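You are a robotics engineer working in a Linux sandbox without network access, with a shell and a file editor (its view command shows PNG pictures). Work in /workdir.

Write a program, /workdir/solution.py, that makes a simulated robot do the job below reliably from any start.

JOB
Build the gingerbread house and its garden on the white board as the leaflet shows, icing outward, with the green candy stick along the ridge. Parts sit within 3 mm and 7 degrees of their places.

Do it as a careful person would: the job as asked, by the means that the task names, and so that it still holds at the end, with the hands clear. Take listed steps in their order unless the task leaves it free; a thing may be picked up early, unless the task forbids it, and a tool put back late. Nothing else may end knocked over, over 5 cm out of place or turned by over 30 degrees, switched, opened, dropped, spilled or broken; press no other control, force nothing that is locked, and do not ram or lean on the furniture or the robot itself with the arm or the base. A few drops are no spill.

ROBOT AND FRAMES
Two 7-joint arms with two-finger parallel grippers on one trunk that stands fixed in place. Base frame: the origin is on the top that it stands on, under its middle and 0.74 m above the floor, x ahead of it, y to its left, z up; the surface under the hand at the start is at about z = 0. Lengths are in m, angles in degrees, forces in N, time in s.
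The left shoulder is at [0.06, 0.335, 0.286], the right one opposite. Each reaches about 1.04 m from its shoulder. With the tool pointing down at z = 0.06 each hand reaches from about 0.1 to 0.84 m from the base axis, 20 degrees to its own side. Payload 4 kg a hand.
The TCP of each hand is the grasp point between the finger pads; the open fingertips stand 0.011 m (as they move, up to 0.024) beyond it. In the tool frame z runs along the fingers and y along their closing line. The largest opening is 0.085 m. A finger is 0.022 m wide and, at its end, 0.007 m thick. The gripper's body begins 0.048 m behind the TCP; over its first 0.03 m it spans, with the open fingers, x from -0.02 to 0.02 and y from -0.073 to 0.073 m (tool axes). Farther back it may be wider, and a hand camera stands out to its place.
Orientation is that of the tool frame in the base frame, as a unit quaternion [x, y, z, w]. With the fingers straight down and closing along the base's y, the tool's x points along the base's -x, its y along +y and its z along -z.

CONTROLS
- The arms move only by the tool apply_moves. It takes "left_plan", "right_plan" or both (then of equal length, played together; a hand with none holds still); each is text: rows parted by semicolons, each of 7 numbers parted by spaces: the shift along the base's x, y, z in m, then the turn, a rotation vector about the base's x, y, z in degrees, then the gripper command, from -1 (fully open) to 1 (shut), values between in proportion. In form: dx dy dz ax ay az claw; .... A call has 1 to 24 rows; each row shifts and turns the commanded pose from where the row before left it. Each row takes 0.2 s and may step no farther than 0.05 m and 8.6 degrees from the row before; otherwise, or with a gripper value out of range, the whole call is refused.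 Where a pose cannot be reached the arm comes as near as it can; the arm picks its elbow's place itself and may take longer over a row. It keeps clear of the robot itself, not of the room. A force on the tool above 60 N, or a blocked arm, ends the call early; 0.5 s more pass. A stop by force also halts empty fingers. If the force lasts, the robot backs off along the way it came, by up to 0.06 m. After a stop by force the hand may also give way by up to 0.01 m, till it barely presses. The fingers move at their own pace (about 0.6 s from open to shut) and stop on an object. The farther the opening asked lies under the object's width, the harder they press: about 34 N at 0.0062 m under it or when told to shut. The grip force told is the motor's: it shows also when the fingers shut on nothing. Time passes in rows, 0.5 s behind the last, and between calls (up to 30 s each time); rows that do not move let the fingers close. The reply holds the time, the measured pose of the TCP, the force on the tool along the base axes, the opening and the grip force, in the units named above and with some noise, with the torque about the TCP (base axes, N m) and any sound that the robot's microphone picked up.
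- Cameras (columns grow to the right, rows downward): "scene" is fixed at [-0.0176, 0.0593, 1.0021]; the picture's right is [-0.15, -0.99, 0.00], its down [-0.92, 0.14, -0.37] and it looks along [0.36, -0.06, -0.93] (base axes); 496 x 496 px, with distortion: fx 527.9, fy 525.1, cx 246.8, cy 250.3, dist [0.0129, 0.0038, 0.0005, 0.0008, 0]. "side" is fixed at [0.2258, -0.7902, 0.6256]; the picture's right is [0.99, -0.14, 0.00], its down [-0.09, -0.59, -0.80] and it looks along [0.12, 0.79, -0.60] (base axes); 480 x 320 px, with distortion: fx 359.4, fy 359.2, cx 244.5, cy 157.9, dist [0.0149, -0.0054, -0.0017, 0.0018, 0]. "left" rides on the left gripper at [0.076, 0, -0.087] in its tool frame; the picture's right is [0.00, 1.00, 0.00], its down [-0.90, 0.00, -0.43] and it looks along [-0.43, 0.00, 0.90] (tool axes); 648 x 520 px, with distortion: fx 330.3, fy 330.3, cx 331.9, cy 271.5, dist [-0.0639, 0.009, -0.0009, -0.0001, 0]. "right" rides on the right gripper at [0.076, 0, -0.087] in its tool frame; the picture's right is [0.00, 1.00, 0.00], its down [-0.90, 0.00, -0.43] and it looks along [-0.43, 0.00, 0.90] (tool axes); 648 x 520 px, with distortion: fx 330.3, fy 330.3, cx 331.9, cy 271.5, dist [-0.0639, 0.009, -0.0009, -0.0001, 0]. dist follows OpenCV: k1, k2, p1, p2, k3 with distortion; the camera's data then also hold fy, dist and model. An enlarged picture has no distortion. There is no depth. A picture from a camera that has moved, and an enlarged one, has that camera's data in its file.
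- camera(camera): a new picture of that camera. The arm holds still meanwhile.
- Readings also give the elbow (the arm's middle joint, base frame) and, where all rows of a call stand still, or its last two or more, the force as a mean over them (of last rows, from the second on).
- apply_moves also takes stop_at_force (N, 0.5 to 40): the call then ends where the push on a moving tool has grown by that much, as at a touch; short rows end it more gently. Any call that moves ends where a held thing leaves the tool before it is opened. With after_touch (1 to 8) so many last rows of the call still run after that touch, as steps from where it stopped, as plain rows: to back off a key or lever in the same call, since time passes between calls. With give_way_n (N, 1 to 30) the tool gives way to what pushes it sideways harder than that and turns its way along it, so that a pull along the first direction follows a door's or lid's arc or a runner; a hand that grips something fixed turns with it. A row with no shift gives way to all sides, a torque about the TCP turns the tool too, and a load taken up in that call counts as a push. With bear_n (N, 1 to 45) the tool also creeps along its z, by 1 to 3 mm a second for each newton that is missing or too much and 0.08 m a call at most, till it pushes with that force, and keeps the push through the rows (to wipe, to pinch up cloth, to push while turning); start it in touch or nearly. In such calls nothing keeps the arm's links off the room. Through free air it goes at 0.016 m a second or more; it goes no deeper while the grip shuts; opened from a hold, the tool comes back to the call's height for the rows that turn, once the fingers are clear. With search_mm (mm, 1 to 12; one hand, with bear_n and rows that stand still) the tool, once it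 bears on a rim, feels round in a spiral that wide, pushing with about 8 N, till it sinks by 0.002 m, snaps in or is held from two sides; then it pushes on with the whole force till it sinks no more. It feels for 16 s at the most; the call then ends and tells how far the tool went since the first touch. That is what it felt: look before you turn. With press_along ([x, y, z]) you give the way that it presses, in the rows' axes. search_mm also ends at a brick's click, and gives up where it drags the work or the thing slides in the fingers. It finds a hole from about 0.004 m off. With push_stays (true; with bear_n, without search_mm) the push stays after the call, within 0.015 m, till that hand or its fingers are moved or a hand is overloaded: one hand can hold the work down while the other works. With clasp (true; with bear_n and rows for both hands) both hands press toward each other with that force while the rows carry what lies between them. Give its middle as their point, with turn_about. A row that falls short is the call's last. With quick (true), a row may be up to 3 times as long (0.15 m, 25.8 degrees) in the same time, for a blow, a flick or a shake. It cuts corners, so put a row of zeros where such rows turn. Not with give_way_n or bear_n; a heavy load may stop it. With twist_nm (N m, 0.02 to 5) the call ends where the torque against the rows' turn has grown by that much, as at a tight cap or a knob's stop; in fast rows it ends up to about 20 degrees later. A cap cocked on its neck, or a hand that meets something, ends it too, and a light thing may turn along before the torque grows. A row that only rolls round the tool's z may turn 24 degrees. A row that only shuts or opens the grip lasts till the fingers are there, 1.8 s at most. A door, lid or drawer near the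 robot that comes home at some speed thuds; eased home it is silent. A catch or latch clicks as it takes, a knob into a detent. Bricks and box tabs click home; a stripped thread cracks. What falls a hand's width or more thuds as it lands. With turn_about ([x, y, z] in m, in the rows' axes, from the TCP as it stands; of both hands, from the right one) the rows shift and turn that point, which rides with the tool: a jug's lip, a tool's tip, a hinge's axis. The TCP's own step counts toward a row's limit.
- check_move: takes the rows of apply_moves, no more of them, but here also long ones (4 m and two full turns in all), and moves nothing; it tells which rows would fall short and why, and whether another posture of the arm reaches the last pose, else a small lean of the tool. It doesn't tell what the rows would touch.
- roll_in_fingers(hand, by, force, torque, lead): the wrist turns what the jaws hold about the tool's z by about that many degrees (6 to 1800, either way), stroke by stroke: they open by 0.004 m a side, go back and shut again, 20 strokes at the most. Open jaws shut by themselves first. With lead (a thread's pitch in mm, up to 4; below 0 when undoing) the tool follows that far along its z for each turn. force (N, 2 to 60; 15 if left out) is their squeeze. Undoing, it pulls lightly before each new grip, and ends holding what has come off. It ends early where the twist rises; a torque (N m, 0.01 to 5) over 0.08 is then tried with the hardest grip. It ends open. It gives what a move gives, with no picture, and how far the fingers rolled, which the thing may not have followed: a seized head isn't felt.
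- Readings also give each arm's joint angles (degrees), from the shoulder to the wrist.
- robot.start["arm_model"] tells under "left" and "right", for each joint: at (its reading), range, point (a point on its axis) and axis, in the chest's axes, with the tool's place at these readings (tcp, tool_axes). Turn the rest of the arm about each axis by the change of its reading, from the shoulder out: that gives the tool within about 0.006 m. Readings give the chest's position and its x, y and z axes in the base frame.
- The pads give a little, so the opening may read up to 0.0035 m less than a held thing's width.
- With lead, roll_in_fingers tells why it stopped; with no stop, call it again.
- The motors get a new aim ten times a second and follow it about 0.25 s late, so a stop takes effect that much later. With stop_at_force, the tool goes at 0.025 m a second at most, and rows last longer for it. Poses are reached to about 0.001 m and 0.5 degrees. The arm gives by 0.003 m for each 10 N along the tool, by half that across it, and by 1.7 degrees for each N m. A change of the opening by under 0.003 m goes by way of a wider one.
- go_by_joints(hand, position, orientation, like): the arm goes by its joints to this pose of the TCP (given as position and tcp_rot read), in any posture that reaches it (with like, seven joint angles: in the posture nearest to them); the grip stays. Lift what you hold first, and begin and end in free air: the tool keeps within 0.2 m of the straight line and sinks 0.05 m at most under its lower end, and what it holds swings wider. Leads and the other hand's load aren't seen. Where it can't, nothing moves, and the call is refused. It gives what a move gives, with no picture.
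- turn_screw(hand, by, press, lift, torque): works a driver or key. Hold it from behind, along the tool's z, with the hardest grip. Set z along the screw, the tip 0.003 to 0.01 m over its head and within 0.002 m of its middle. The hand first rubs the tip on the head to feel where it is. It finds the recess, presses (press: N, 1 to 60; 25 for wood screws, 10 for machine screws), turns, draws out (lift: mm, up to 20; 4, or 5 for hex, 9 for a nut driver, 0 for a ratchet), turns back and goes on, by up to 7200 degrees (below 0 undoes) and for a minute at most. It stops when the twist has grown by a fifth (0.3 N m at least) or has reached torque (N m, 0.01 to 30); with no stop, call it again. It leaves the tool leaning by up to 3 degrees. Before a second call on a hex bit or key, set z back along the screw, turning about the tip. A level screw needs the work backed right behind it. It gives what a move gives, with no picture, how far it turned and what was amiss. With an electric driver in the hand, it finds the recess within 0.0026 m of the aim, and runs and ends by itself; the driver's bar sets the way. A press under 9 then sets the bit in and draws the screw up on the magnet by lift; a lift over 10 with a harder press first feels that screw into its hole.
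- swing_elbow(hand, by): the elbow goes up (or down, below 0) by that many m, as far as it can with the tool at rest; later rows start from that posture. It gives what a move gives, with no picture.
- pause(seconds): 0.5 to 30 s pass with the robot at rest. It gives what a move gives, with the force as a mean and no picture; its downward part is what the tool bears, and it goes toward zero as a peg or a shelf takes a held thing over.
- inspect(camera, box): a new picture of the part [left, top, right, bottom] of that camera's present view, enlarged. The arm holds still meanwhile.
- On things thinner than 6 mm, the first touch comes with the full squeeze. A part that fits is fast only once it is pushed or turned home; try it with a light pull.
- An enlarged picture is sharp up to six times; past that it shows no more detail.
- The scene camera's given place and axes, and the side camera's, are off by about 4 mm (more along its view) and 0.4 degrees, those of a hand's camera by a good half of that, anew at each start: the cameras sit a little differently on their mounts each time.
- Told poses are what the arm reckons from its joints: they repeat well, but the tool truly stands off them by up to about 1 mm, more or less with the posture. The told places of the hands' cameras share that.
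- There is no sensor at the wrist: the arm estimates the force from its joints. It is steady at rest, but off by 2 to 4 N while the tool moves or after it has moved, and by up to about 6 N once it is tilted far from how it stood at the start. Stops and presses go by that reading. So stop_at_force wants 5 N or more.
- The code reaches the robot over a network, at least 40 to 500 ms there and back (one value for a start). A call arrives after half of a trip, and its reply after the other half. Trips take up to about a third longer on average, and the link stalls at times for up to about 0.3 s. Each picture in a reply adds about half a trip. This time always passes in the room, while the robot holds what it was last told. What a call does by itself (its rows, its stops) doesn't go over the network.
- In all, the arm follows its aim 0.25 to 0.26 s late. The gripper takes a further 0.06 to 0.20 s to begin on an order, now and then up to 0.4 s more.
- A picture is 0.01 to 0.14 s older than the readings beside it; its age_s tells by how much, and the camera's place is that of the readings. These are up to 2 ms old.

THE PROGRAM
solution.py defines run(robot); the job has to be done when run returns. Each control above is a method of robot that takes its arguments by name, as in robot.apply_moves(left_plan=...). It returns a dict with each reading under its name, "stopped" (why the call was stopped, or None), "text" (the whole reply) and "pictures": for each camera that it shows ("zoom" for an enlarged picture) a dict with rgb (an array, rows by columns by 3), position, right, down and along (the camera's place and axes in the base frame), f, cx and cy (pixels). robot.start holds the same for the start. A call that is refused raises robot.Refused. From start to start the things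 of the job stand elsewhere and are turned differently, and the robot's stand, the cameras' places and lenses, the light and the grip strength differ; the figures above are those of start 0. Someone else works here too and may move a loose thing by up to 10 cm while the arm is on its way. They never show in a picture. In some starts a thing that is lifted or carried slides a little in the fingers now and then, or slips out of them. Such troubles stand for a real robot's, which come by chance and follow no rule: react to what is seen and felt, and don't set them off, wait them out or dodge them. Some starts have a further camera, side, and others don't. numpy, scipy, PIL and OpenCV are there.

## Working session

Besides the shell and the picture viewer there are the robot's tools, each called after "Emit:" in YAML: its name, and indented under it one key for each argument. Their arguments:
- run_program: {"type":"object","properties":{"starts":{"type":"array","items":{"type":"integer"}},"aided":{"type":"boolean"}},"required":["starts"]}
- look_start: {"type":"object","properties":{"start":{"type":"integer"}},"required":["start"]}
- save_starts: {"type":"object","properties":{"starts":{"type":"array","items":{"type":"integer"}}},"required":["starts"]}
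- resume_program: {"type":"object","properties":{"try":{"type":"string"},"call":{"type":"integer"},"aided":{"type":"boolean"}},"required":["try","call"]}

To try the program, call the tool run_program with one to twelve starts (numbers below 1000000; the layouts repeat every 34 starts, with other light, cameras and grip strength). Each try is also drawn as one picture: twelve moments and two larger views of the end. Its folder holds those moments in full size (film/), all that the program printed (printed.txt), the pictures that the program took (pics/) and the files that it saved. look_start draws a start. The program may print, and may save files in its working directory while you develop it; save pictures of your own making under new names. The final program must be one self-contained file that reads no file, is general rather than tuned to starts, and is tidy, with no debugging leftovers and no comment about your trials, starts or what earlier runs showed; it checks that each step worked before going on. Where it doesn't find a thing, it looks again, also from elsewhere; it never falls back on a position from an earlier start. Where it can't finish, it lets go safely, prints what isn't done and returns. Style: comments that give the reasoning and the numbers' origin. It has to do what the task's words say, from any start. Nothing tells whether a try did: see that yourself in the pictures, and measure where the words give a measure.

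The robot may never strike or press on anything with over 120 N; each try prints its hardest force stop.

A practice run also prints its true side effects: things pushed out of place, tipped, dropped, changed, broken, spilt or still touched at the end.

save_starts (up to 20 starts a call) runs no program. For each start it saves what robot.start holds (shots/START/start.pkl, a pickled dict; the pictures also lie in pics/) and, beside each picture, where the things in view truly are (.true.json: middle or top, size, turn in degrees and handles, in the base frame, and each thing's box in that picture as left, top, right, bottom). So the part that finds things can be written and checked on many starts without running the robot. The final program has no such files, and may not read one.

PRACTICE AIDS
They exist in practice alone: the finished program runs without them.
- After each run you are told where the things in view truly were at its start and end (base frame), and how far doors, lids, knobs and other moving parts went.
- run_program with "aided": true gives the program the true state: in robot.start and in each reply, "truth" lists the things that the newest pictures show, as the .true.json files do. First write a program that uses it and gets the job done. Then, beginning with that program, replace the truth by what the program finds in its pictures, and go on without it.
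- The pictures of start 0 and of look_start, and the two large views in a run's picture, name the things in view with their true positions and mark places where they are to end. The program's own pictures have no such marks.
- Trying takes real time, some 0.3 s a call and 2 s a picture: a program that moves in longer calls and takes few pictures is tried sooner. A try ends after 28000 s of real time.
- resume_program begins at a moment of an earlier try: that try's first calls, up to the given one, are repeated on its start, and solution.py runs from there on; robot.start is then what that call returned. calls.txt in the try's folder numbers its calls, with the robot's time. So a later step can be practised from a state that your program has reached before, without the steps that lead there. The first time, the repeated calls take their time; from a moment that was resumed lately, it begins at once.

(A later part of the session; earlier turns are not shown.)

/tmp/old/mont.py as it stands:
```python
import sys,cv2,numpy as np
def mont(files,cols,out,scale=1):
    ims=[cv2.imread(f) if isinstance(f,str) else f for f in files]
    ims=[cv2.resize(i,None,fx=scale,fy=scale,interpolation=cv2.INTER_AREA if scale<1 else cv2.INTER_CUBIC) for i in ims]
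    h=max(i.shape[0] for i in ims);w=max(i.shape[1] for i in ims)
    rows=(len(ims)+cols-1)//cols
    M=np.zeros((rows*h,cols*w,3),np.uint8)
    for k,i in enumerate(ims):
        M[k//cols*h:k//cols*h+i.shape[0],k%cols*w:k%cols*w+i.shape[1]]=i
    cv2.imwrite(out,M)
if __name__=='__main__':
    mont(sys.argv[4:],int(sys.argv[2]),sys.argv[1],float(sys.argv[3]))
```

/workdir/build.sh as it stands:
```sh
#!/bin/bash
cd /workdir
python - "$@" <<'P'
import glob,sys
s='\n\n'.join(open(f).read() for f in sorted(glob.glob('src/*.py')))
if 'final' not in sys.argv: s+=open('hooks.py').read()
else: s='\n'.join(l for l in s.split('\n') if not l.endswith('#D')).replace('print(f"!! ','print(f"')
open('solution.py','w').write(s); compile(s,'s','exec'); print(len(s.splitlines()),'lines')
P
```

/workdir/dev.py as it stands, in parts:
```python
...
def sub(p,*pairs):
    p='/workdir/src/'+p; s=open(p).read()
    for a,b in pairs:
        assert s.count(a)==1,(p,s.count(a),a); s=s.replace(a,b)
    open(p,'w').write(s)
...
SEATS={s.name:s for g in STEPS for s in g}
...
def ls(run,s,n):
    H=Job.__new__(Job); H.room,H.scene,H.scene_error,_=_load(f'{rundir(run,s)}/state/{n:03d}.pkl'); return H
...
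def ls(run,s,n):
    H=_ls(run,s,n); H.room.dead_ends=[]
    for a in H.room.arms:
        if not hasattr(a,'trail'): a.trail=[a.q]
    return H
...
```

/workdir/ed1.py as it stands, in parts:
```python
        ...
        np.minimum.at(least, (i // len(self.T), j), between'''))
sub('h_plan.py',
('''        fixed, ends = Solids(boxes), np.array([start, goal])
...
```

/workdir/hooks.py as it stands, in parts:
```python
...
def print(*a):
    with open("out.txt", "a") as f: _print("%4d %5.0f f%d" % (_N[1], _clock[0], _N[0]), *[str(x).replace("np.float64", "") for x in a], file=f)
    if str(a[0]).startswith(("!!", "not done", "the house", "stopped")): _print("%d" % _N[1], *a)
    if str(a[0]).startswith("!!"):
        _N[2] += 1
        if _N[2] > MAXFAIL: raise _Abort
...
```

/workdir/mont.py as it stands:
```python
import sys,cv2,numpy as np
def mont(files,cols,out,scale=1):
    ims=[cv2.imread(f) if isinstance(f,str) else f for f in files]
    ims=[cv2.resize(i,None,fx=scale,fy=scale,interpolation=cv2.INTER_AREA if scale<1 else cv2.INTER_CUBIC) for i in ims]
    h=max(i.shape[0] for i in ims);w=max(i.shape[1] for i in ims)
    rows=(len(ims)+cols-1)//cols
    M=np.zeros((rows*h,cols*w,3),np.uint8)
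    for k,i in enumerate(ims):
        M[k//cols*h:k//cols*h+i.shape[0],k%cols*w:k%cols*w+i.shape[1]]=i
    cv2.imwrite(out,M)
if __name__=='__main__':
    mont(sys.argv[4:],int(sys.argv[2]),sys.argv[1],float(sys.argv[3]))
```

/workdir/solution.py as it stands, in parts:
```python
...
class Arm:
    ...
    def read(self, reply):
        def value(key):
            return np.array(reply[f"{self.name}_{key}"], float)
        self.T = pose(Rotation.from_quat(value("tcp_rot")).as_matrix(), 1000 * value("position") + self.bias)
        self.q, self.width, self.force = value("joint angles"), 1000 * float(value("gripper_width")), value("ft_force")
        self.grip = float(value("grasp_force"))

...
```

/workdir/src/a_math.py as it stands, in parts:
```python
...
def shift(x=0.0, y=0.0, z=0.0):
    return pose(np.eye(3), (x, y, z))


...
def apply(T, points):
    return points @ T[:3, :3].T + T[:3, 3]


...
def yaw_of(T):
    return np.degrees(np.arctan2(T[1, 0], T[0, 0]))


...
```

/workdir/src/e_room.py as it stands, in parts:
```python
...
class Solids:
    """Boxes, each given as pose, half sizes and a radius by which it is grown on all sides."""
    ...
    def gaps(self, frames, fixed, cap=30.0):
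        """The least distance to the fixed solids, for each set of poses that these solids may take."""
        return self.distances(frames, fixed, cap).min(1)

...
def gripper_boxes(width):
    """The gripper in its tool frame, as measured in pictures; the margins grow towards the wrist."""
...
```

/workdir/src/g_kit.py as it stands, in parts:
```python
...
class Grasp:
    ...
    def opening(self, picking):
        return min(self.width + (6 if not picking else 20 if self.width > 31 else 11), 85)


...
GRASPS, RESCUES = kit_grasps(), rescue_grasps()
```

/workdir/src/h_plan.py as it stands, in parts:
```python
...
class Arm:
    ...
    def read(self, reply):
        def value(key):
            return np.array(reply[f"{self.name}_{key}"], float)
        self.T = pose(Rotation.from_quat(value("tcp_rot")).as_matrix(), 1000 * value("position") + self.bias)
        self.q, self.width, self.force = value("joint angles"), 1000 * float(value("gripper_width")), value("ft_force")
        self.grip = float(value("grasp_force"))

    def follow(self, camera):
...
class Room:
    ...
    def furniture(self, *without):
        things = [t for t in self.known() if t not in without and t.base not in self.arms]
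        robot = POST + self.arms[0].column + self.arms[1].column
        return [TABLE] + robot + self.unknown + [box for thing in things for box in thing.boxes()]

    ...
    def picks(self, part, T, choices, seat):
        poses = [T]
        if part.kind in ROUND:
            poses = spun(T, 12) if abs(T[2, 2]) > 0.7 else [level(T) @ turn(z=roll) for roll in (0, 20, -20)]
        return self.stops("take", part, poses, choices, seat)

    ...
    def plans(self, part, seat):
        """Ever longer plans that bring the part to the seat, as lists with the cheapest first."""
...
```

```bash
cd /workdir && cat src/g_kit.py; cat dev.py | head -80
```

```text
# ---------------------------------------------------------------- where the parts go, and how they can be held

ROUND = ("stick", "lollipop")  # their turn about their own axis means nothing
# How the candy lies on a level surface; the lollipop rests on its head and the end of its stick.
LYING = {"stick": [shift(65, 0, 5.5) @ turn(y=-90)], "lollipop": [shift(40, 0, 2.5) @ turn(y=-81)],
         "cane": [shift(50, 0, 4) @ turn(y=-90) @ turn(z=roll) for roll in (90, -90)]}
FLAT = [shift(z=PLATE) @ turn(x=angle) for angle in (90, -90)]  # and a plate


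class Seat:
    """A place for a part on a base (None: the table): its poses there (more than one if it is symmetric),
    for how many mm it is guided on its way in, and that way. releases tell how far off its place it may
    be let go, to settle by its own weight; the first is the best."""

    def __init__(self, name, kind, poses, depth, way=(0, 0, -1), releases=(np.eye(4),), base="board"):
        self.name, self.kind, self.poses, self.depth = name, kind, poses, depth
        self.way, self.releases, self.base = vec(*way), releases, base
        self.hole = kind in LYING and depth > 10


def spun(T, count):
    return [T @ turn(z=360 * k / count) for k in range(count)]


HOUSE = shift(-25, 25)  # the middle of the house on the board
HOLE_DEPTH = 15
HOVER = 22  # a part is lined up this far before the point where its seat begins to guide it
HALF_IN = (np.eye(4), shift(z=5))  # a plate that is half way in its slot drops home by itself


def roof_seat(name, yaw):
    # The lugs are centred 54 mm down the slope, and the holes 36.7 mm over the roof's lower edge.
    slope = HOUSE @ turn(z=yaw) @ SLOPE
    lying = pose(vec((0, 0, -1), (1, 0, 0), (0, -1, 0)), (54 + 36.7, 0, PLATE))
    # Once the other roof is on, the lower finger has to stay above that one. The roof is then let go resting on
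    # the gables' eaves, 79.2 mm down the slope, with its upper edge raised and the lugs half way in its holes.
    raised = slope @ shift(79.2 - 0.6) @ turn(y=12.5) @ shift(-79.2) @ inv(slope)
    return Seat(name, "roof", [slope @ lying], 10, -slope[:3, 2], (np.eye(4), raised))


# The stick lies in the groove between the roofs' upper edges, where there is no room for the fingers.
RIDGE = [HOUSE @ flat(0, 0, yaw, 111.5) @ turn(y=-90) @ shift(z=-65) for yaw in (90, -90)]

# The leaflet's steps in their order, in the board's frame; the front of the house looks along -y.
STEPS = [
    [Seat("left wall", "wall", [flat(-65, 25, -90)], 10), Seat("right wall", "wall", [flat(15, 25, 90)], 10)],
    [Seat("window gable", "window gable", [flat(-25, 70, 180)], 59),
     Seat("door gable", "door gable", [flat(-25, -20, 0)], 59)],
    [Seat("door", "door", [flat(-25, -30, 0)], 10, releases=HALF_IN)],
    [Seat("tabbed tree half", "tabbed tree", spun(shift(85, 35), 2), 10)],
    [Seat("pointed tree half", "pointed tree", spun(flat(85, 35, 90), 2), 62)],
    [roof_seat("left roof", 180), roof_seat("right roof", 0)],
    [Seat("candy stick", "stick", RIDGE, 2, releases=[shift(z=4.5)])],
    [Seat("left fence", "fence", spun(shift(-79, -82), 2), 10),
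     Seat("right fence", "fence", spun(shift(29, -82), 2), 10)],
    [Seat("left cane", "cane", [flat(-55, -58, 180, -HOLE_DEPTH)], HOLE_DEPTH),
     Seat("right cane", "cane", [flat(5, -58, 0, -HOLE_DEPTH)], HOLE_DEPTH),
     Seat("lollipop", "lollipop", spun(shift(95, -60, -HOLE_DEPTH), 12), HOLE_DEPTH)],
]


def rack_seat(rack, kind, T):
    return Seat(f"its place in the {rack}", kind, [T], 18 if kind in LYING else 11, base=rack)


def openings_for(kind):
    """The slots and holes in which a part of this kind can stand."""
    corners, seats = SHAPES[kind].corners, []
    bottom = corners[:, 2].min()
    foot = np.abs(corners[corners[:, 2] < bottom + 5, 0]).max()
    for base in SLOTS:
        if kind in LYING:
            depth = HOLE_DEPTH if base == "board" else 18
            seats += [Seat(f"a hole of the {base}", kind, spun(shift(x, y, -depth), 8), depth, base=base)
                      for x, y, radius in HOLES[base] if 0 < radius - foot < 1]
        else:
            seats += [Seat(f"a slot of the {base}", kind, spun(flat(x, y, yaw, 0 if bottom < -5 else -11), 2), 11,
                           releases=HALF_IN, base=base) for x, y, yaw, half in SLOTS[base] if half > foot]
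    return seats


class Grasp:
    """The tool's pose in a part's frame, the part's width there, and how much less it is liked than the best."""

    def __init__(self, T, width, cost):
        self.T, self.width, self.cost = T, width, cost

    def opening(self, picking):
        return min(self.width + (6 if not picking else 20 if self.width > 31 else 11), 85)


def grasps(middle, closing, angle, width, cost, beyond=10):
    """Fingers closing along the part's x or y, leaning by angle from its z, with their tips this far
    beyond middle. The camera can be on either side."""
    lean = turn(y=angle) if closing == "y" else turn(x=angle) @ turn(z=90)
    T = shift(*middle) @ lean @ DOWN @ shift(z=beyond - finger_tip(width))
    return [Grasp(T @ turn(z=yaw), width, cost) for yaw in (0, 180)]


def fan(middle, closing, angles, width, cost=0.0, beyond=10):
    """Upright is best: the arm reaches that most easily, and the pads then square the part's weight."""
    return [g for a in angles for g in grasps(middle, closing, a, width, cost + abs(a) / 50, beyond)]


def fallen(z, width, angles=(45, 60, 90), gaps=(1, 2.2), half=PLATE, T=np.eye(4), cost=1.5):
    """Grasps across a part that lies flat and is twice half thick. The fingers end gaps over the ground, at
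    this z of the part."""
    found = []
    for angle, side, gap in itertools.product(angles, (1, -1), gaps):
        c, s = np.cos(np.radians(angle)), np.sin(np.radians(angle))
        found += grasps((0, 0, z - 14 * c), "x", angle * side, width, cost + gap, (half - gap - 8.5 * abs(c)) / s)
    return [Grasp(T @ g.T, width, g.cost) for g in found]


def kit_grasps():
    leans, thick = (0, 15, -15, 30, -30, 45, -45, 60, -60), 2 * PLATE
    gables = fan((0, 0, 85), "y", leans, thick)
    for side in (1, -1):
        gables += fan((15 * side, 0, 72), "y", (30 * side, 45 * side, 60 * side), thick, 0.2)
    # No finger fits between the door and its gable, so the door goes in held by its two side edges.
    doors = fan((0, 0, 33), "y", leans, thick) + fan((0, 0, 22), "x", (0, -15, -30, -45), 32, 0.5, 4)
    for angle, z in ((15, 7), (17, 7), (22, 8), (30, 10)):
        # The pads' nearest corners end 2.2 mm before the gable, which hides the door from a camera on its side.
        before, over = grasps((0, 4.5 - 11 * np.cos(np.radians(angle)), z), "x", angle, 32, angle / 50, 0)
        over.cost += 2
        doors += [before, over]
    # The fingers must not reach the roofs beside the stick: their lowest corner is 5 mm under its axis, or less
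    # to take it off the ridge again.
    sticks = []
    for angle, depth in [(a, 5) for a in (35, 45, 55, 70, 90)] + [(45, 3.1), (45, 2.6), (70, 2.2), (70, 1.7), (90, 1.2)]:
        c, s = np.cos(np.radians(angle)), np.sin(np.radians(angle))
        under, over = grasps((0, 0, 78), "y", angle, 11, abs(angle - 50) / 40 + 1.5 * (5 - depth), (depth - 11 * c) / s)
        under.cost += 2 * (angle < 60)  # the camera then looks along the ridge, and can't tell how far along it is
        sticks += [under, over]
    # A lollipop's thin stick gets the full squeeze, which can crack it, so the head is taken where there is room.
    # With the pads 4 mm off the head's middle, one finger can come down right beside the stick.
    # The fingers stay 1.5 mm over the table that it lies on.
    lollipops = []
    for angle, (twist, off) in itertools.product((30, 45, 60, 75, 90, 105, 120, 135),
                                                 ((0, 0), (35, 0), (-35, 0), (52, 4), (-52, 4))):
        over, under = (Grasp(shift(z=67) @ turn(x=twist) @ g.T, 26, 1.5 + abs(twist) / 70 + off / 4)
                       for g in grasps(apply(turn(y=angle), vec(-off, 0, 0)), "y", angle, 26, 0, 5))
        over.cost += 0.7 * (twist != 0 or angle < 60)  # the head or a finger then hides the stick from the camera
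        lollipops += [over, under]
    for angle, z, beyond in ((45, 31, 1), (52, 35, 2), (60, 38, 3), (68, 40, 4.5), (80, 41, 6), (120, 35, 6), (150, 20, 6)):
        lollipops += grasps((0, 0, z), "y", angle, 5, 12 + abs(angle - 60) / 30, beyond)
    # The roof leaves no room for a finger behind a cane, so it goes in held across its hook. The roof ends 15 mm
    # from its middle. The farther the pads reach past that middle, the more it can turn before it falls out.
    canes = fan((10, 0, 70), "y", leans, 8) + fan((0, 0, 33), "y", (-60, -80), 8, 0, 3)
    for side in (1, -1):
        for (angle, beyond), reach in itertools.product(((8, 8), (15, 9), (22, 9), (30, 8), (45, 6)), (8.5, 6)):
            middle = apply(shift(11, 0, 63.5) @ turn(x=angle * side), vec(0, (reach - 11) * side, 0))
            across = grasps(middle, "x", angle * side, 30.4, 0.3 + angle / 50 + (8.5 - reach) / 5, beyond)
            # Taken askew, it can be got out again when its hook has come to point at the roof.
            canes += across + [Grasp(shift(11) @ turn(z=twist) @ shift(-11) @ g.T, 29.8, g.cost + 4)
                               for g in across for twist in (11, -11) if 10 <= angle <= 30 and reach == 6]
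        # A cane that lies is taken by its shaft, with 1.2 mm between the fingers and the table.
        for angle, beyond in ((45, -4.8), (60, -1.7), (90, 2.8)):
            canes += grasps((0, 0, 24), "x", angle * side, 8, 4, beyond)
    return {
        # Off its middle, a wall leaves room for the knuckles beside the peak of the gable behind it.
        # One that has fallen is spanned from its tab to its top, and then passed to the other hand.
        "wall": ([g for x in (0, 26, -26) for g in fan((x, 0, 49), "y", leans, thick, abs(x) / 80)]
                 + [g for x in (10, -10) for g in fallen(0, 69, [90], T=shift(x, 0, 24.5) @ turn(y=90))]),
        "door gable": gables, "window gable": gables, "door": doors + fallen(18, 32),
        "roof": fan((0, 0, 76), "y", leans + (24, -24), thick),
        "stick": sticks, "lollipop": lollipops,
        # Off its middle, a fence leaves room for the fingers' links beside the roof.
        "fence": ([g for x, z in ((0, 22), (14, 26), (-14, 26)) for g in fan((x, 0, z), "y", leans, thick, abs(x) / 40)]
                  + fan((0, 0, 22), "x", (0, 20, -20, 35, -35), 56, 1.8, 8) + fallen(13, 56)),
        "tabbed tree": fan((0, 0, 48), "y", leans, thick) + fallen(25, 49.4),
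        # The fingers come down onto the other half, which is 62 mm high.
        "pointed tree": (fan((0, 0, 64), "y", (0,), thick, 0, 0) + fan((0, 0, 65.5), "y", (15, -15), thick, 0.2, 0)
                         + fan((0, 0, 67.5), "y", (30, -30), thick, 0.4, 0) + fallen(25, 49.4)),
        "cane": canes,
    }


def rescue_grasps():
    """Further grasps, from all sides, for a part that has fallen among other things."""
    angles = (25, 45, 65, 90, 115, 135, 155)
    return {"cane": [g for z in (5, 15, 25, 35, 45) for g in fallen(z, 8, angles, [1.2], 4, cost=4)],
            "stick": [g for z in (6, 25, 45, 65, 85, 105, 124) for g in fallen(z, 11, angles, [1.2], 5.5, turn(z=90), 4)],
            "door": [g for z in (6, 26) for g in fallen(z, 32, angles, [1], cost=4)] + fallen(0, 56, [90], T=shift(z=18) @ turn(y=90), cost=4),
            "fence": fallen(13, 56, (25, 115, 135, 155), [1], cost=4) + fallen(0, 44, angles, [1], T=shift(z=12) @ turn(y=90), cost=4),
            "tabbed tree": fallen(0, 72, [90], T=shift(z=26) @ turn(y=90), cost=4) + fallen(25, 49.4, (115, 135), cost=4),
            "wall": [g for x in (10, -10) for g in fallen(0, 69, (55, 125), T=shift(x, 0, 24.5) @ turn(y=90), cost=4)],
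            "door gable": [g for x in (34.5, -34.5) for g in fallen(15, 43, [90], T=shift(x), cost=4)]}


GRASPS, RESCUES = kit_grasps(), rescue_grasps()
import glob,pickle,time,json,sys
for _f in sorted(glob.glob('/workdir/src/*.py')): exec(compile(open(_f).read(),_f,'exec'))
np.set_printoptions(precision=2,suppress=True,linewidth=200)
def overlay(fit,k=0,scale=2,flip=False):
    e=fit.edges[k]; im=cv2.resize(e.view.rgb[:,:,::-1].astype(np.uint8),None,fx=scale,fy=scale,interpolation=cv2.INTER_CUBIC)
    m,w=fit.matches[k]
    for p,ww,d in zip(e.pixels,w,e.distinct):
        c=((0,255,0) if ww>0.12 else (0,0,255)) if d else ((255,255,0) if ww>0.12 else (255,0,255))
        cv2.circle(im,tuple(np.round(((p+.5)*scale-.5)*16).astype(int)),int(8*scale),c,-1,cv2.LINE_AA,4)
    return np.ascontiguousarray(im[::-1,::-1]) if flip else im
def tool(st,h): return pose(Rotation.from_quat(st[h+'_tcp_rot']).as_matrix(),1000*np.array(st[h+'_position']))
from mont import mont
def start(s): return pickle.load(open(f'/workdir/shots/{s}/start.pkl','rb'))
def truth_list(s):
    out={}
    for f in glob.glob(f'/workdir/shots/{s}/pics/*.true.json'):
        for t in json.load(open(f))['things']: out[(t['name'],tuple(t['centre']))]=t
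    return list(out.values())
def truth(things):
    """poses of board, racks, lollipop"""
    by={}
    for t in things: by.setdefault(t['name'],[]).append(t)
    c=lambda t:1000*np.array(t['centre'])
    R={}
    if 'slotted house board' in by: t=by['slotted house board'][0]; R['board']=flat(*c(t)[:2],t['yaw'],20)
    for n,off in (('gingerbread door gable',(0,23)),('gingerbread window gable',(0,-23))):
        if n in by: t=by[n][0]; R['large rack']=flat(*c(t)[:2],t['yaw'],22)@shift(*off)
    for n,off in (('gingerbread door piece',(30,115)),('pointed tree half',(30,-69)),('tabbed tree half',(30,-23))):
        if n in by: t=by[n][0]; R['small rack']=flat(*c(t)[:2],t['yaw'],22)@shift(*off)
    if 'lollipop' in by: R['lolli']=by['lollipop'][0]
    return R
def lolli_pose(t):
    c=1000*np.array(t['centre'])
    if t['tilt']<30 or t['tilt']>150: return shift(*c)@turn(x=180)@shift(z=-40)
    a=np.radians(t['yaw']-90); z=vec(np.cos(a)*.988,np.sin(a)*.988,.156)
    return level(pose(np.c_[z,z,z],c-40*z))
def true_room(s):
    S=start(s); R=truth(truth_list(s)); room=Room(S); room.unknown=[]
    for k in ('board','large rack','small rack'): room.things[k]=Thing(k,R[k])
    room.things['leaflet']=Thing('leaflet',pickle.load(open('/workdir/leaflets.pkl','rb'))[s])
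    for k,pl in RACK_PLACES.items(): room.parts+=[Thing(n,T,room.things[k],rack_seat(k,n,T)) for n,T in pl]
    if 'lolli' in R: room.parts.append(Thing('lollipop',lolli_pose(R['lolli'])))
    for a in room.arms: a.q=a.parked.copy(); a.T=a.chain.forward(a.q)[0][0]
    return room
def sub(p,*pairs):
    p='/workdir/src/'+p; s=open(p).read()
    for a,b in pairs:
        assert s.count(a)==1,(p,s.count(a),a); s=s.replace(a,b)
    open(p,'w').write(s)
import types as _types
_m=_types.ModuleType('sol'); sys.modules['sol']=_m
for _c in (Room,Arm,Thing,Shape,View,Chain,Seat,Stop,Grasp): setattr(_m,_c.__name__,_c)
def load_fit(run,n):
    room,views,loose,widths,k=pickle.load(open(glob.glob(f'/workdir/runs/{run:03d}_*/fits/{n:03d}.pkl')[0],'rb'))
    for v in views: v.rgb=v.rgb.astype(np.float32)
    H=Job.__new__(Job); H.room=room
    return H,views,loose,widths,k
def load_room(run,s,n):
    room,views,loose,widths,k=pickle.load(open(f'/workdir/runs/{run:03d}_start{s}/fits/{n:03d}.pkl','rb'))
    for v in views: v.rgb=v.rgb.astype(np.float32)
    for t in list(room.things.values())+room.parts: t.shape=SHAPES[t.kind]
    H=Job.__new__(Job); H.room=room
    return H,views,loose,widths,k
SEATS={s.name:s for g in STEPS for s in g}

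_named = {**{("shape", k): v for k, v in SHAPES.items()}, **{("seat", s.name): s for g in STEPS for s in g}}
def _load(path):
    p = pickle.Unpickler(open(path, "rb")); p.persistent_load = _named.get; return p.load()
View.__setstate__ = lambda v, d: v.__dict__.update(d, rgb=d["rgb"].astype(np.float32))
def rundir(run,s=None): return glob.glob(f'/workdir/runs/{run:03d}_start{"*" if s is None else s}')[0]
def lf(run,s,n):
    room,views,loose,widths,*rest=_load(f'{rundir(run,s)}/fits/{n:03d}.pkl')
    if not hasattr(room,'unknown'): room.unknown=[]
    if not hasattr(room,'backdrop'): room.backdrop=Room(start(s%34)).backdrop
    for t in list(room.things.values())+room.parts: t.shape=SHAPES[t.kind]
    H=Job.__new__(Job); H.room=room
    return H,views,loose,widths,rest
def ls(run,s,n):
    H=Job.__new__(Job); H.room,H.scene,H.scene_error,_=_load(f'{rundir(run,s)}/state/{n:03d}.pkl'); return H
_ls=ls
```

```bash
cd /workdir && export OMP_NUM_THREADS=1; for s in 443 465; do d=runs/043_start$s; ls $d/state | tail -5 | tr '\n' ' '; ls $d/fits | tail -3 | tr '\n' ' '; echo; grep -v 'refit\| grip\|  line' $d/out.txt | tail -14 | cut -c1-200; done
```

```text
351.pkl 409.pkl 431.pkl 439.pkl 505.pkl 398.pkl 399.jpg 399.pkl 
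 495  1006 f391  verify 1 [ 1.   2.2  0.  -2.9  1.4 -0. ]
 495  1006 f391  verify 1 [ 1.   2.2  0.  -2.9  1.4 -0. ]
 502  1027 f393 review [('wall', (1.0), 45), ('wall', (1.0), 26), ('door g', (0.91), 99), ('window', (0.0), 0), ('roof', (0.97), 358), ('roof', (0.98), 229), ('fence', (0.81), 88), ('fence', (0.74), 1
 505  1032 f395 review [('wall', (1.0), 22), ('wall', (0.92), 57), ('door g', (0.89), 45), ('window', (1.0), 39), ('roof', (0.81), 170), ('roof', (0.99), 359), ('fence', (0.98), 208), ('fence', (0.89)
 505  1032 f395 !! door: no arm can take it to its place
 509  1041 f395 over board 0.98 0.98 [2. 0.]
 509  1041 f395 over large rack 1.0 1.0 [2. 0.]
 509  1041 f395 over small rack 0.99 0.99 [1. 0.]
 509  1041 f395 over leaflet 1.0 1.0 [0. 0.]
 509  1041 f395 !! door: no arm can take it to its place
 513  1055 f397 review [('wall', (0.91), 50), ('wall', (0.83), 26), ('door g', (0.96), 108), ('window', (0.0), 0), ('roof', (0.97), 361), ('roof', (0.91), 233), ('fence', (0.8), 85), ('fence', (0.72),
 520  1077 f399 review [('wall', (1.0), 23), ('wall', (1.0), 60), ('door g', (0.85), 57), ('window', (1.0), 34), ('roof', (0.71), 164), ('roof', (1.0), 418), ('fence', (0.89), 179), ('fence', (0.78), 
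 523  1087 f399 not done: door
 523  1087 f399 real 2060 cpu 138
388.pkl 414.pkl 438.pkl 490.pkl 496.pkl 713.pkl 714.jpg 714.pkl 
 548  1339 f699  held 0.87 74 0.2 0.1 False
 551  1343 f701  verify 1 [-0.3  0.1  0.  -0.1 -0.  -0.1]
 551  1343 f701  verify 1 [-0.3  0.1  0.  -0.1 -0.  -0.1]
 551  1343 f701 plan left fence 1.8 [('leave', 'left', 'left fence')] 6.6 [ 0.5   0.   -0.87] [-9.  0. 18.]
 557  1355 f704  at [-0.2  0.6  0.3  0.3  0.1  0.1]
 562  1362 f707  held 1.0 87 1.1 0.6 False
 567  1369 f707  in -1.1 [ 0.7 -0.4  1.   0.2 -0.1 -0.1]
 567  1369 f708  held 0.97 69 0.6 0.7 False
 570  1373 f710  verify 1 [-0.4  0.   0.  -0.2 -0.   0.2]
 570  1373 f710  verify 1 [-0.4  0.   0.  -0.2 -0.   0.2]
 573  1377 f712 review [('wall', (1.0), 44), ('wall', (1.0), 36), ('door g', (0.93), 62), ('window', (0.0), 0), ('roof', (0.99), 401), ('roof', (0.94), 214), ('fence', (0.62), 164), ('fence', (0.76), 
 576  1382 f714 review [('wall', (1.0), 26), ('wall', (1.0), 56), ('door g', (0.91), 52), ('window', (1.0), 34), ('roof', (0.83), 136), ('roof', (0.99), 337), ('fence', (0.82), 180), ('fence', (0.75),
 579  1391 f714 not done: door
 579  1391 f714 real 2736 cpu 251
```

```bash
cd /workdir && export OMP_NUM_THREADS=1; for s in 443 465; do d=runs/043_start$s; ls $d/state | tr '\n' ' '; echo; grep -n 'door\|made out' $d/out.txt | grep -v 'refit\|review\|gable' | cut -c1-200 | head -30; done; grep -n 'state' hooks.py | head
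```

```text
029.pkl 049.pkl 073.pkl 096.pkl 120.pkl 140.pkl 154.pkl 181.pkl 206.pkl 229.pkl 254.pkl 281.pkl 309.pkl 333.pkl 351.pkl 409.pkl 431.pkl 439.pkl 505.pkl 
77: 120   239 f46 plan door 4.8 [('leave', 'left', 'a slot of the large rack'), ('take', 'left', 'a slot of the large rack'), ('leave', 'left', 'door')] 6.6 [ 0.71  0.   -0.71] [ 7.  0. 26.]
83: 136   279 f49 FORCED DROP door [403. -67.  99.]
85: 140   283 f50 !! door: it slipped out of the fingers
93: 154   314 f52  tries door []
94: 154   314 f80  tries door [0.99 0.54 0.74 0.45 0.74 0.44 0.44 0.74 0.54 0.99 0.99 0.54 0.75 0.44]
95: 154   314 f80  made out door 0.99 [423. -83.   4.] [-0.03  1.   -0.02]
96: 154   314 f80 !! door: no arm can take it to its place
230: 365   715 f225  made out cane 0.92 [ 461. -274.    4.] [ 0.01 -1.    0.01]
298: 454   909 f316  made out lollipop 0.67 [465. -81.  -6.] [0.97 0.01 0.25]
304: 460   927 f372  made out lollipop 0.84 [463. -78.  -3.] [0.96 0.11 0.24]
338: 505  1032 f395 !! door: no arm can take it to its place
343: 509  1041 f395 !! door: no arm can take it to its place
348: 523  1087 f399 not done: door
030.pkl 052.pkl 076.pkl 099.pkl 120.pkl 140.pkl 152.pkl 172.pkl 197.pkl 222.pkl 245.pkl 268.pkl 282.pkl 367.pkl 388.pkl 414.pkl 438.pkl 490.pkl 496.pkl 
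80: 120   252 f45 plan door 4.2 [('leave', 'left', 'door')] 32 [ 0.    0.5  -0.87] [ 0. -5. 10.]
86: 136   304 f48 FORCED DROP door [353. -39. 190.]
88: 140   308 f49 !! door: it slipped out of the fingers
96: 152   340 f51  tries door []
97: 152   340 f71  tries door [0.77 0.61 0.78 0.51 0.95 0.88 0.88 0.95 0.94 0.88]
98: 152   340 f71  made out door 0.95 [462. -25.   4.] [ 0.04  1.   -0.04]
99: 152   340 f71 !! door: no arm can take it to its place
203: 295   635 f203  made out fence 0.71 [ 355. -170.   35.] [0.95 0.01 0.32]
208: 302   670 f229  made out fence 0.03 [ 279. -100.  116.] [-0.21 -0.    0.98]
215: 314   701 f317  made out fence 0.63 [288. 282.  22.] [ 0.   -0.03  1.  ]
222: 328   761 f391  made out fence 0.73 [ 369. -167.   40.] [ 0.51 -0.05 -0.86]
228: 334   790 f477  made out fence 0.57 [ 361. -170.   38.] [ 0.97 -0.15 -0.2 ]
234: 344   830 f503  made out fence 0.34 [14. 37.  8.] [-0.05  0.23  0.97]
240: 354   858 f517  made out fence 0.31 [511. -80.   9.] [0.08 0.22 0.97]
246: 364   882 f543  made out fence 0.09 [ 208. -210.   41.] [-0.01 -0.7  -0.71]
335: 490  1175 f597 !! door: no arm can take it to its place
340: 496  1188 f597 !! door: no arm can take it to its place
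351: 505  1214 f679  made out fence 0.9 [ 371. -169.   39.] [ 0.52 -0.   -0.85]
407: 579  1391 f714 not done: door
7:_os.makedirs("fits", exist_ok=True); _os.makedirs("state", exist_ok=True)
25:View.__getstate__ = lambda v: {**v.__dict__, "rgb": v.rgb.astype(np.uint8)}
26:View.__setstate__ = lambda v, d: v.__dict__.update(d, rgb=d["rgb"].astype(np.float32))
59:    _dump((self.room, self.scene, self.scene_error, _N[:2]), "state/%03d.pkl" % _N[1])
```

```bash
cd /workdir && export OMP_NUM_THREADS=1; cat > t120.py <<'P'
from dev import *
for s,n in ((443,154),(465,152)):
    H=ls(43,s,n); room=H.room
    door=[p for p in room.parts if p.kind=='door'][0]
    print(s, door.lost, door.astray, door.T[:3,3].round(), door.T[:3,:3].round(2).tolist(), door.base, door.seat)
    for k,t in room.things.items(): print('  ',k,t.T[:3,3].round(),round(yaw_of(t.T)))
    print('   in board', apply(inv(room.things['board'].T), apply(door.T,door.shape.middle)).round(), 'leaflet',apply(inv(room.things['leaflet'].T), apply(door.T,door.shape.middle)).round())
    choices=GRASPS['door']+RESCUES['door']
    fixed=Solids(room.furniture(door)); fur=room.furniture(door)
    for g in choices[len(GRASPS['door'])-24:]:
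        T=door.T@g.T
        if T[2,2]>0: continue
        s1=Solids(gripper_boxes(g.width)); s2=Solids(gripper_boxes(g.opening(True)))
        print('    w',g.width,'z',T[:3,2].round(2),'gap',s1.gaps(T@s1.T,fixed,7.0).round(1),s2.gaps(T@s2.T,fixed,7.0).round(1), s2.gaps(T@shift(z=-30)@s2.T,fixed,7.0).round(1))
    t=time.time(); st=room.picks(door,door.T,choices,None); print('  picks',len(st),[(x.arm.name,x.grasp.width,round(x.cost,1)) for x in st])
    for k,pl in enumerate(room.plans(door,SEATS['door'])): print('  plans',k,len(pl),round(time.time()-t,1))
P
python t120.py
```

```text
443 False True [423. -83.   3.] [[0.24, 0.0, -0.97], [-0.97, 0.0, -0.24], [0.0, 1.0, 0.0]] None None
   board [217. -18.  20.] 104
   large rack [345. 229.  23.] -91
   small rack [ 312. -358.   22.] -93
   leaflet [ 521. -164.   13.] -87
   in board [-114. -166.  -17.] leaflet [ -82. -110.  -13.]
    w 32 z [ 0.69  0.17 -0.71] gap [-17.9] [-18.1] [-1.7]
    w 32 z [ 0.69  0.17 -0.71] gap [-14.4] [-18.1] [-1.7]
    w 32 z [ 0.69  0.17 -0.71] gap [-16.7] [-18.1] [-0.1]
    w 32 z [ 0.69  0.17 -0.71] gap [-14.4] [-18.1] [-0.1]
    w 32 z [ 0.48  0.12 -0.87] gap [-14.4] [-18.1] [2.7]
    w 32 z [ 0.48  0.12 -0.87] gap [-14.4] [-18.1] [2.7]
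    w 32 z [ 0.48  0.12 -0.87] gap [-14.4] [-18.1] [3.8]
    w 32 z [ 0.48  0.12 -0.87] gap [-14.4] [-18.1] [3.8]
    w 32 z [ 0.  0. -1.] gap [-11.5] [-16.1] [7.]
    w 32 z [ 0.  0. -1.] gap [-11.5] [-16.1] [7.]
    w 32 z [ 0.  0. -1.] gap [-11.5] [-16.1] [7.]
    w 32 z [ 0.  0. -1.] gap [-11.5] [-16.1] [7.]
    w 32 z [ 0.88  0.22 -0.42] gap [-44.4] [-44.4] [-35.9]
    w 32 z [ 0.88  0.22 -0.42] gap [-26.4] [-26.4] [-15.2]
    w 32 z [ 0.69  0.17 -0.71] gap [-17.9] [-17.9] [-4.1]
    w 32 z [ 0.69  0.17 -0.71] gap [-9.5] [-13.9] [-1.8]
    w 32 z [ 0.41  0.1  -0.91] gap [-7.3] [-8.7] [5.8]
    w 32 z [ 0.41  0.1  -0.91] gap [-7.3] [-8.7] [5.8]
    w 32 z [ 0.  0. -1.] gap [-8.7] [-5.3] [7.]
    w 32 z [ 0.  0. -1.] gap [-8.7] [-5.3] [7.]
    w 32 z [-0.41 -0.1  -0.91] gap [-8.1] [-5.5] [7.]
    w 32 z [-0.41 -0.1  -0.91] gap [-21.5] [-21.5] [-17.9]
    w 32 z [-0.69 -0.17 -0.71] gap [-55.9] [-55.9] [-62.5]
    w 32 z [-0.69 -0.17 -0.71] gap [-55.9] [-55.9] [-62.5]
    w 32 z [-0.88 -0.22 -0.42] gap [-121.1] [-121.1] [-143.5]
    w 32 z [-0.88 -0.22 -0.42] gap [-121.1] [-121.1] [-143.5]
    w 32 z [ 0.88  0.22 -0.42] gap [-44.4] [-44.4] [-35.9]
    w 32 z [ 0.88  0.22 -0.42] gap [-26.4] [-26.4] [-15.2]
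    w 32 z [ 0.69  0.17 -0.71] gap [-17.9] [-17.9] [3.3]
    w 32 z [ 0.69  0.17 -0.71] gap [-13.3] [-17.9] [3.3]
    w 32 z [ 0.41  0.1  -0.91] gap [-14.2] [-18.1] [4.1]
    w 32 z [ 0.41  0.1  -0.91] gap [-14.2] [-18.1] [4.1]
    w 32 z [ 0.  0. -1.] gap [-13.6] [-18.1] [7.]
    w 32 z [ 0.  0. -1.] gap [-13.6] [-18.1] [7.]
    w 32 z [-0.41 -0.1  -0.91] gap [-14.4] [-18.1] [7.]
    w 32 z [-0.41 -0.1  -0.91] gap [-14.4] [-18.1] [-1.2]
    w 32 z [-0.69 -0.17 -0.71] gap [-39.1] [-39.1] [-45.8]
    w 32 z [-0.69 -0.17 -0.71] gap [-44.7] [-44.7] [-46.1]
    w 32 z [-0.88 -0.22 -0.42] gap [-101.4] [-101.4] [-127.8]
    w 32 z [-0.88 -0.22 -0.42] gap [-101.4] [-101.4] [-127.8]
    w 56 z [-0.  0. -1.] gap [-3.2] [-1.4] [7.]
    w 56 z [-0.  0. -1.] gap [-3.2] [-1.4] [7.]
    w 56 z [-0.  0. -1.] gap [-3.2] [-0.2] [7.]
    w 56 z [-0.  0. -1.] gap [-3.2] [-0.2] [7.]
  picks 0 []
465 False True [462. -25.   3.] [[0.99, 0.0, -0.1], [0.1, 0.0, 0.99], [0.0, -1.0, 0.0]] None None
   board [296.  39.  20.] 90
   large rack [310. 286.  23.] -88
   small rack [ 297. -251.   23.] -92
   leaflet [503. 131.   6.] -99
   in board [ -45. -164.  -17.] leaflet [144. -21.  -5.]
    w 32 z [ 0.07 -0.7  -0.71] gap [-17.8] [-24.5] [-8.9]
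    w 32 z [ 0.07 -0.7  -0.71] gap [-17.8] [-24.5] [-8.9]
    w 32 z [ 0.07 -0.7  -0.71] gap [-16.9] [-23.7] [-8.]
    w 32 z [ 0.07 -0.7  -0.71] gap [-16.9] [-23.7] [-8.]
    w 32 z [ 0.05 -0.5  -0.87] gap [-17.3] [-24.] [-7.2]
    w 32 z [ 0.05 -0.5  -0.87] gap [-17.3] [-24.] [-7.2]
    w 32 z [ 0.05 -0.5  -0.87] gap [-16.6] [-23.2] [-6.5]
    w 32 z [ 0.05 -0.5  -0.87] gap [-16.6] [-23.2] [-6.5]
    w 32 z [ 0.  0. -1.] gap [-19.6] [-26.4] [-10.8]
    w 32 z [ 0.  0. -1.] gap [-19.6] [-26.4] [-10.8]
    w 32 z [ 0.  0. -1.] gap [-19.] [-25.8] [-10.2]
    w 32 z [ 0.  0. -1.] gap [-19.] [-25.8] [-10.2]
    w 32 z [ 0.09 -0.9  -0.42] gap [-36.] [-36.] [-37.]
    w 32 z [ 0.09 -0.9  -0.42] gap [-44.4] [-44.4] [-37.]
    w 32 z [ 0.07 -0.7  -0.71] gap [-20.4] [-27.2] [-11.6]
    w 32 z [ 0.07 -0.7  -0.71] gap [-20.4] [-27.2] [-11.6]
    w 32 z [ 0.04 -0.42 -0.91] gap [-19.8] [-26.4] [-9.6]
    w 32 z [ 0.04 -0.42 -0.91] gap [-19.8] [-26.4] [-9.6]
    w 32 z [ 0.  0. -1.] gap [-22.2] [-29.] [-13.5]
    w 32 z [ 0.  0. -1.] gap [-22.2] [-29.] [-13.5]
    w 32 z [-0.04  0.42 -0.91] gap [-25.] [-32.1] [-20.8]
    w 32 z [-0.04  0.42 -0.91] gap [-25.] [-32.1] [-20.8]
    w 32 z [-0.07  0.7  -0.71] gap [-32.3] [-31.8] [-31.6]
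    w 32 z [-0.07  0.7  -0.71] gap [-32.3] [-31.8] [-31.6]
    w 32 z [-0.09  0.9  -0.42] gap [-44.4] [-44.4] [-31.7]
    w 32 z [-0.09  0.9  -0.42] gap [-32.2] [-33.6] [-23.5]
    w 32 z [ 0.09 -0.9  -0.42] gap [-45.4] [-45.4] [-45.4]
    w 32 z [ 0.09 -0.9  -0.42] gap [-45.4] [-45.4] [-45.4]
    w 32 z [ 0.07 -0.7  -0.71] gap [-16.1] [-22.8] [-7.2]
    w 32 z [ 0.07 -0.7  -0.71] gap [-16.1] [-22.8] [-7.2]
    w 32 z [ 0.04 -0.42 -0.91] gap [-15.4] [-22.] [-5.2]
    w 32 z [ 0.04 -0.42 -0.91] gap [-15.4] [-22.] [-5.2]
    w 32 z [ 0.  0. -1.] gap [-17.9] [-24.6] [-9.1]
    w 32 z [ 0.  0. -1.] gap [-17.9] [-24.6] [-9.1]
    w 32 z [-0.04  0.42 -0.91] gap [-20.6] [-27.8] [-16.4]
    w 32 z [-0.04  0.42 -0.91] gap [-20.6] [-27.8] [-16.4]
    w 32 z [-0.07  0.7  -0.71] gap [-32.9] [-31.7] [-27.7]
    w 32 z [-0.07  0.7  -0.71] gap [-32.9] [-31.7] [-27.7]
    w 32 z [-0.09  0.9  -0.42] gap [-44.4] [-44.4] [-35.9]
    w 32 z [-0.09  0.9  -0.42] gap [-34.3] [-36.6] [-35.9]
    w 56 z [ 0.  0. -1.] gap [-10.] [-11.5] [4.]
    w 56 z [ 0.  0. -1.] gap [-39.7] [-39.7] [-24.1]
    w 56 z [ 0.  0. -1.] gap [-10.] [-10.9] [4.7]
    w 56 z [ 0.  0. -1.] gap [-39.1] [-39.1] [-23.5]
  picks 0 []
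```

```bash
cd /workdir && export OMP_NUM_THREADS=1; ./build.sh final; python - <<'P'
import ast,builtins,re
src=open('solution.py').read(); tree=ast.parse(src)
for f in ast.walk(tree):
    if isinstance(f,ast.FunctionDef):
        st={n.id for n in ast.walk(f) if isinstance(n,ast.Name) and isinstance(n.ctx,ast.Store)}
        ld={n.id for n in ast.walk(f) if isinstance(n,ast.Name) and isinstance(n.ctx,ast.Load)}
        args={a.arg for a in f.args.args}
        un=(st|args)-ld-{'_','self'}
        if un: print('unused',f.name,un)
words=re.findall(r'\w+',src)
from collections import Counter
c=Counter(words)
for n in ast.walk(tree):
    if isinstance(n,(ast.FunctionDef,ast.ClassDef)) and c[n.name]<2: print('never used',n.name)
for n in tree.body:
    if isinstance(n,ast.Assign):
        for t in ast.walk(n):
            if isinstance(t,ast.Name) and isinstance(t.ctx,ast.Store) and c[t.id]<2: print('const',t.id)
    if isinstance(n,(ast.Import,ast.ImportFrom)):
        for a in n.names:
            if c[a.asname or a.name]<2: print('import',a.name)
for n in ast.walk(tree):
    if isinstance(n,ast.Attribute) and isinstance(n.ctx,ast.Store) and c[n.attr]<2: print('attr',n.attr)
print(max(len(l) for l in src.split('\n')), sum(len(l)>135 for l in src.split('\n')))
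P
grep -n 'print(' solution.py; grep -n -i 'trial\|\brun [0-9]\|start [0-9]\|earlier run\|debug\|TODO\|practice' solution.py; sed -n 1,45p solution.py; cat mk.sh
```

```text
2677 lines
attr force
143 2
1825:                print(trouble)
1975:                print(trouble)
2212:                        print(f"looking for the {part.kind}: {trouble}")
2590:                print(f"{seat.name}: {trouble}")
2632:                    print(f"putting the {part.kind} down: {trouble}")
2653:                print(f"checking the house: {trouble}")
2665:                print(f"clearing the {arm.name} hand: {trouble}")
2674:        print(f"stopped: {trouble}")
2677:    print("not done: " + ", ".join(left) if left else "the house and its garden are built")
"""Builds the gingerbread house and its garden on the white board, in the leaflet's order.

The board, the racks and the parts are known as shapes. They are first searched for by colour, and then measured by
fitting their drawn edges to the pictures. For each seat a plan is chosen among all arms, grasps and postures, with a
regrasp or a handover where no single grasp will do. Each part is looked at before it is taken, in the fingers, and
after it was let go; one that has slid is measured anew, and one that has fallen is searched for and picked up.

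Lengths are in mm and angles in degrees; only the calls to the robot use metres.
"""
import itertools

import cv2
import numpy as np
from numpy.linalg import inv
from scipy.ndimage import gaussian_filter1d
from scipy.sparse.csgraph import dijkstra
from scipy.spatial.transform import Rotation

HANDS = ("left", "right")


class Failed(Exception):
    """A step did not work; the text says why."""


class NoWay(Failed):
    """The planning found no way to do a step; nothing was moved."""


class FellShort(Failed):
    """An arm could not follow its way to the end; nothing was touched."""


# ---------------------------------------------------------------- poses (4 x 4, mm and degrees)

def vec(*values):
    return np.array(values, float)


def unit(v):
    return v / np.maximum(np.linalg.norm(v, axis=-1, keepdims=True), 1e-12)


def pose(rotation, position):
    T = np.eye(4)
#!/bin/bash
# mk.sh start ONLY events...
s=$1; o=$2; shift 2
echo "== $s $o $*: $(ONLY="$o" timeout 560 python mock.py $s "$@" 2>&1 | grep -v '^$' | tail -8 | cut -c1-170 | tr '\n' '|')"
grep "made out\|strays\|plan \|measured" runs/999_start$s/out.txt | cut -c1-210 | tail -${TAIL:-7}
```

```bash
cd /workdir && export OMP_NUM_THREADS=1; python - <<'P'
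from dev import *
sub('h_plan.py',('''        self.q, self.width, self.force = value("joint angles"), 1000 * float(value("gripper_width")), value("ft_force")
        self.grip = float(value("grasp_force"))
''','''        self.q, self.width, self.grip = value("joint angles"), 1000 * float(value("gripper_width")), float(value("grasp_force"))
'''))
P
grep -n '\.force' src/*.py hooks.py mock.py | head; ./build.sh final; awk 'length>132{print FILENAME": "FNR": "$0}' solution.py; grep -n 'solution\|src/' mock.py | head
```

```text
2676 lines
solution.py: 1153:             "door": [g for z in (6, 26) for g in fallen(z, 32, angles, [1], cost=4)] + fallen(0, 56, [90], T=shift(z=18) @ turn(y=90), cost=4),
solution.py: 1154:             "fence": fallen(13, 56, (25, 115, 135, 155), [1], cost=4) + fallen(0, 44, angles, [1], T=shift(z=12) @ turn(y=90), cost=4),
solution.py: 1953:             return seen & (np.linalg.norm(places[:, :2] - last[:2, 3], axis=1) < 140) & (np.cos(yaw - np.radians(yaw_of(last))) > 0.3)
solution.py: 2180:         for seat, place in sorted(room.openings_near(part, centre), key=lambda item: apart(room.frame(item[0]) @ item[1], part.T)[1] // 20):
solution.py: 2198:             rated = [(silhouettes([strays], part.shape, place)[0][0] + np.linalg.norm(place - last) / 500, place) for place in places]
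114:    R=Mock(n,sys.argv[2:]); M=types.ModuleType('solution'); exec(compile(open('/workdir/solution.py').read(),'solution.py','exec'),M.__dict__)
```

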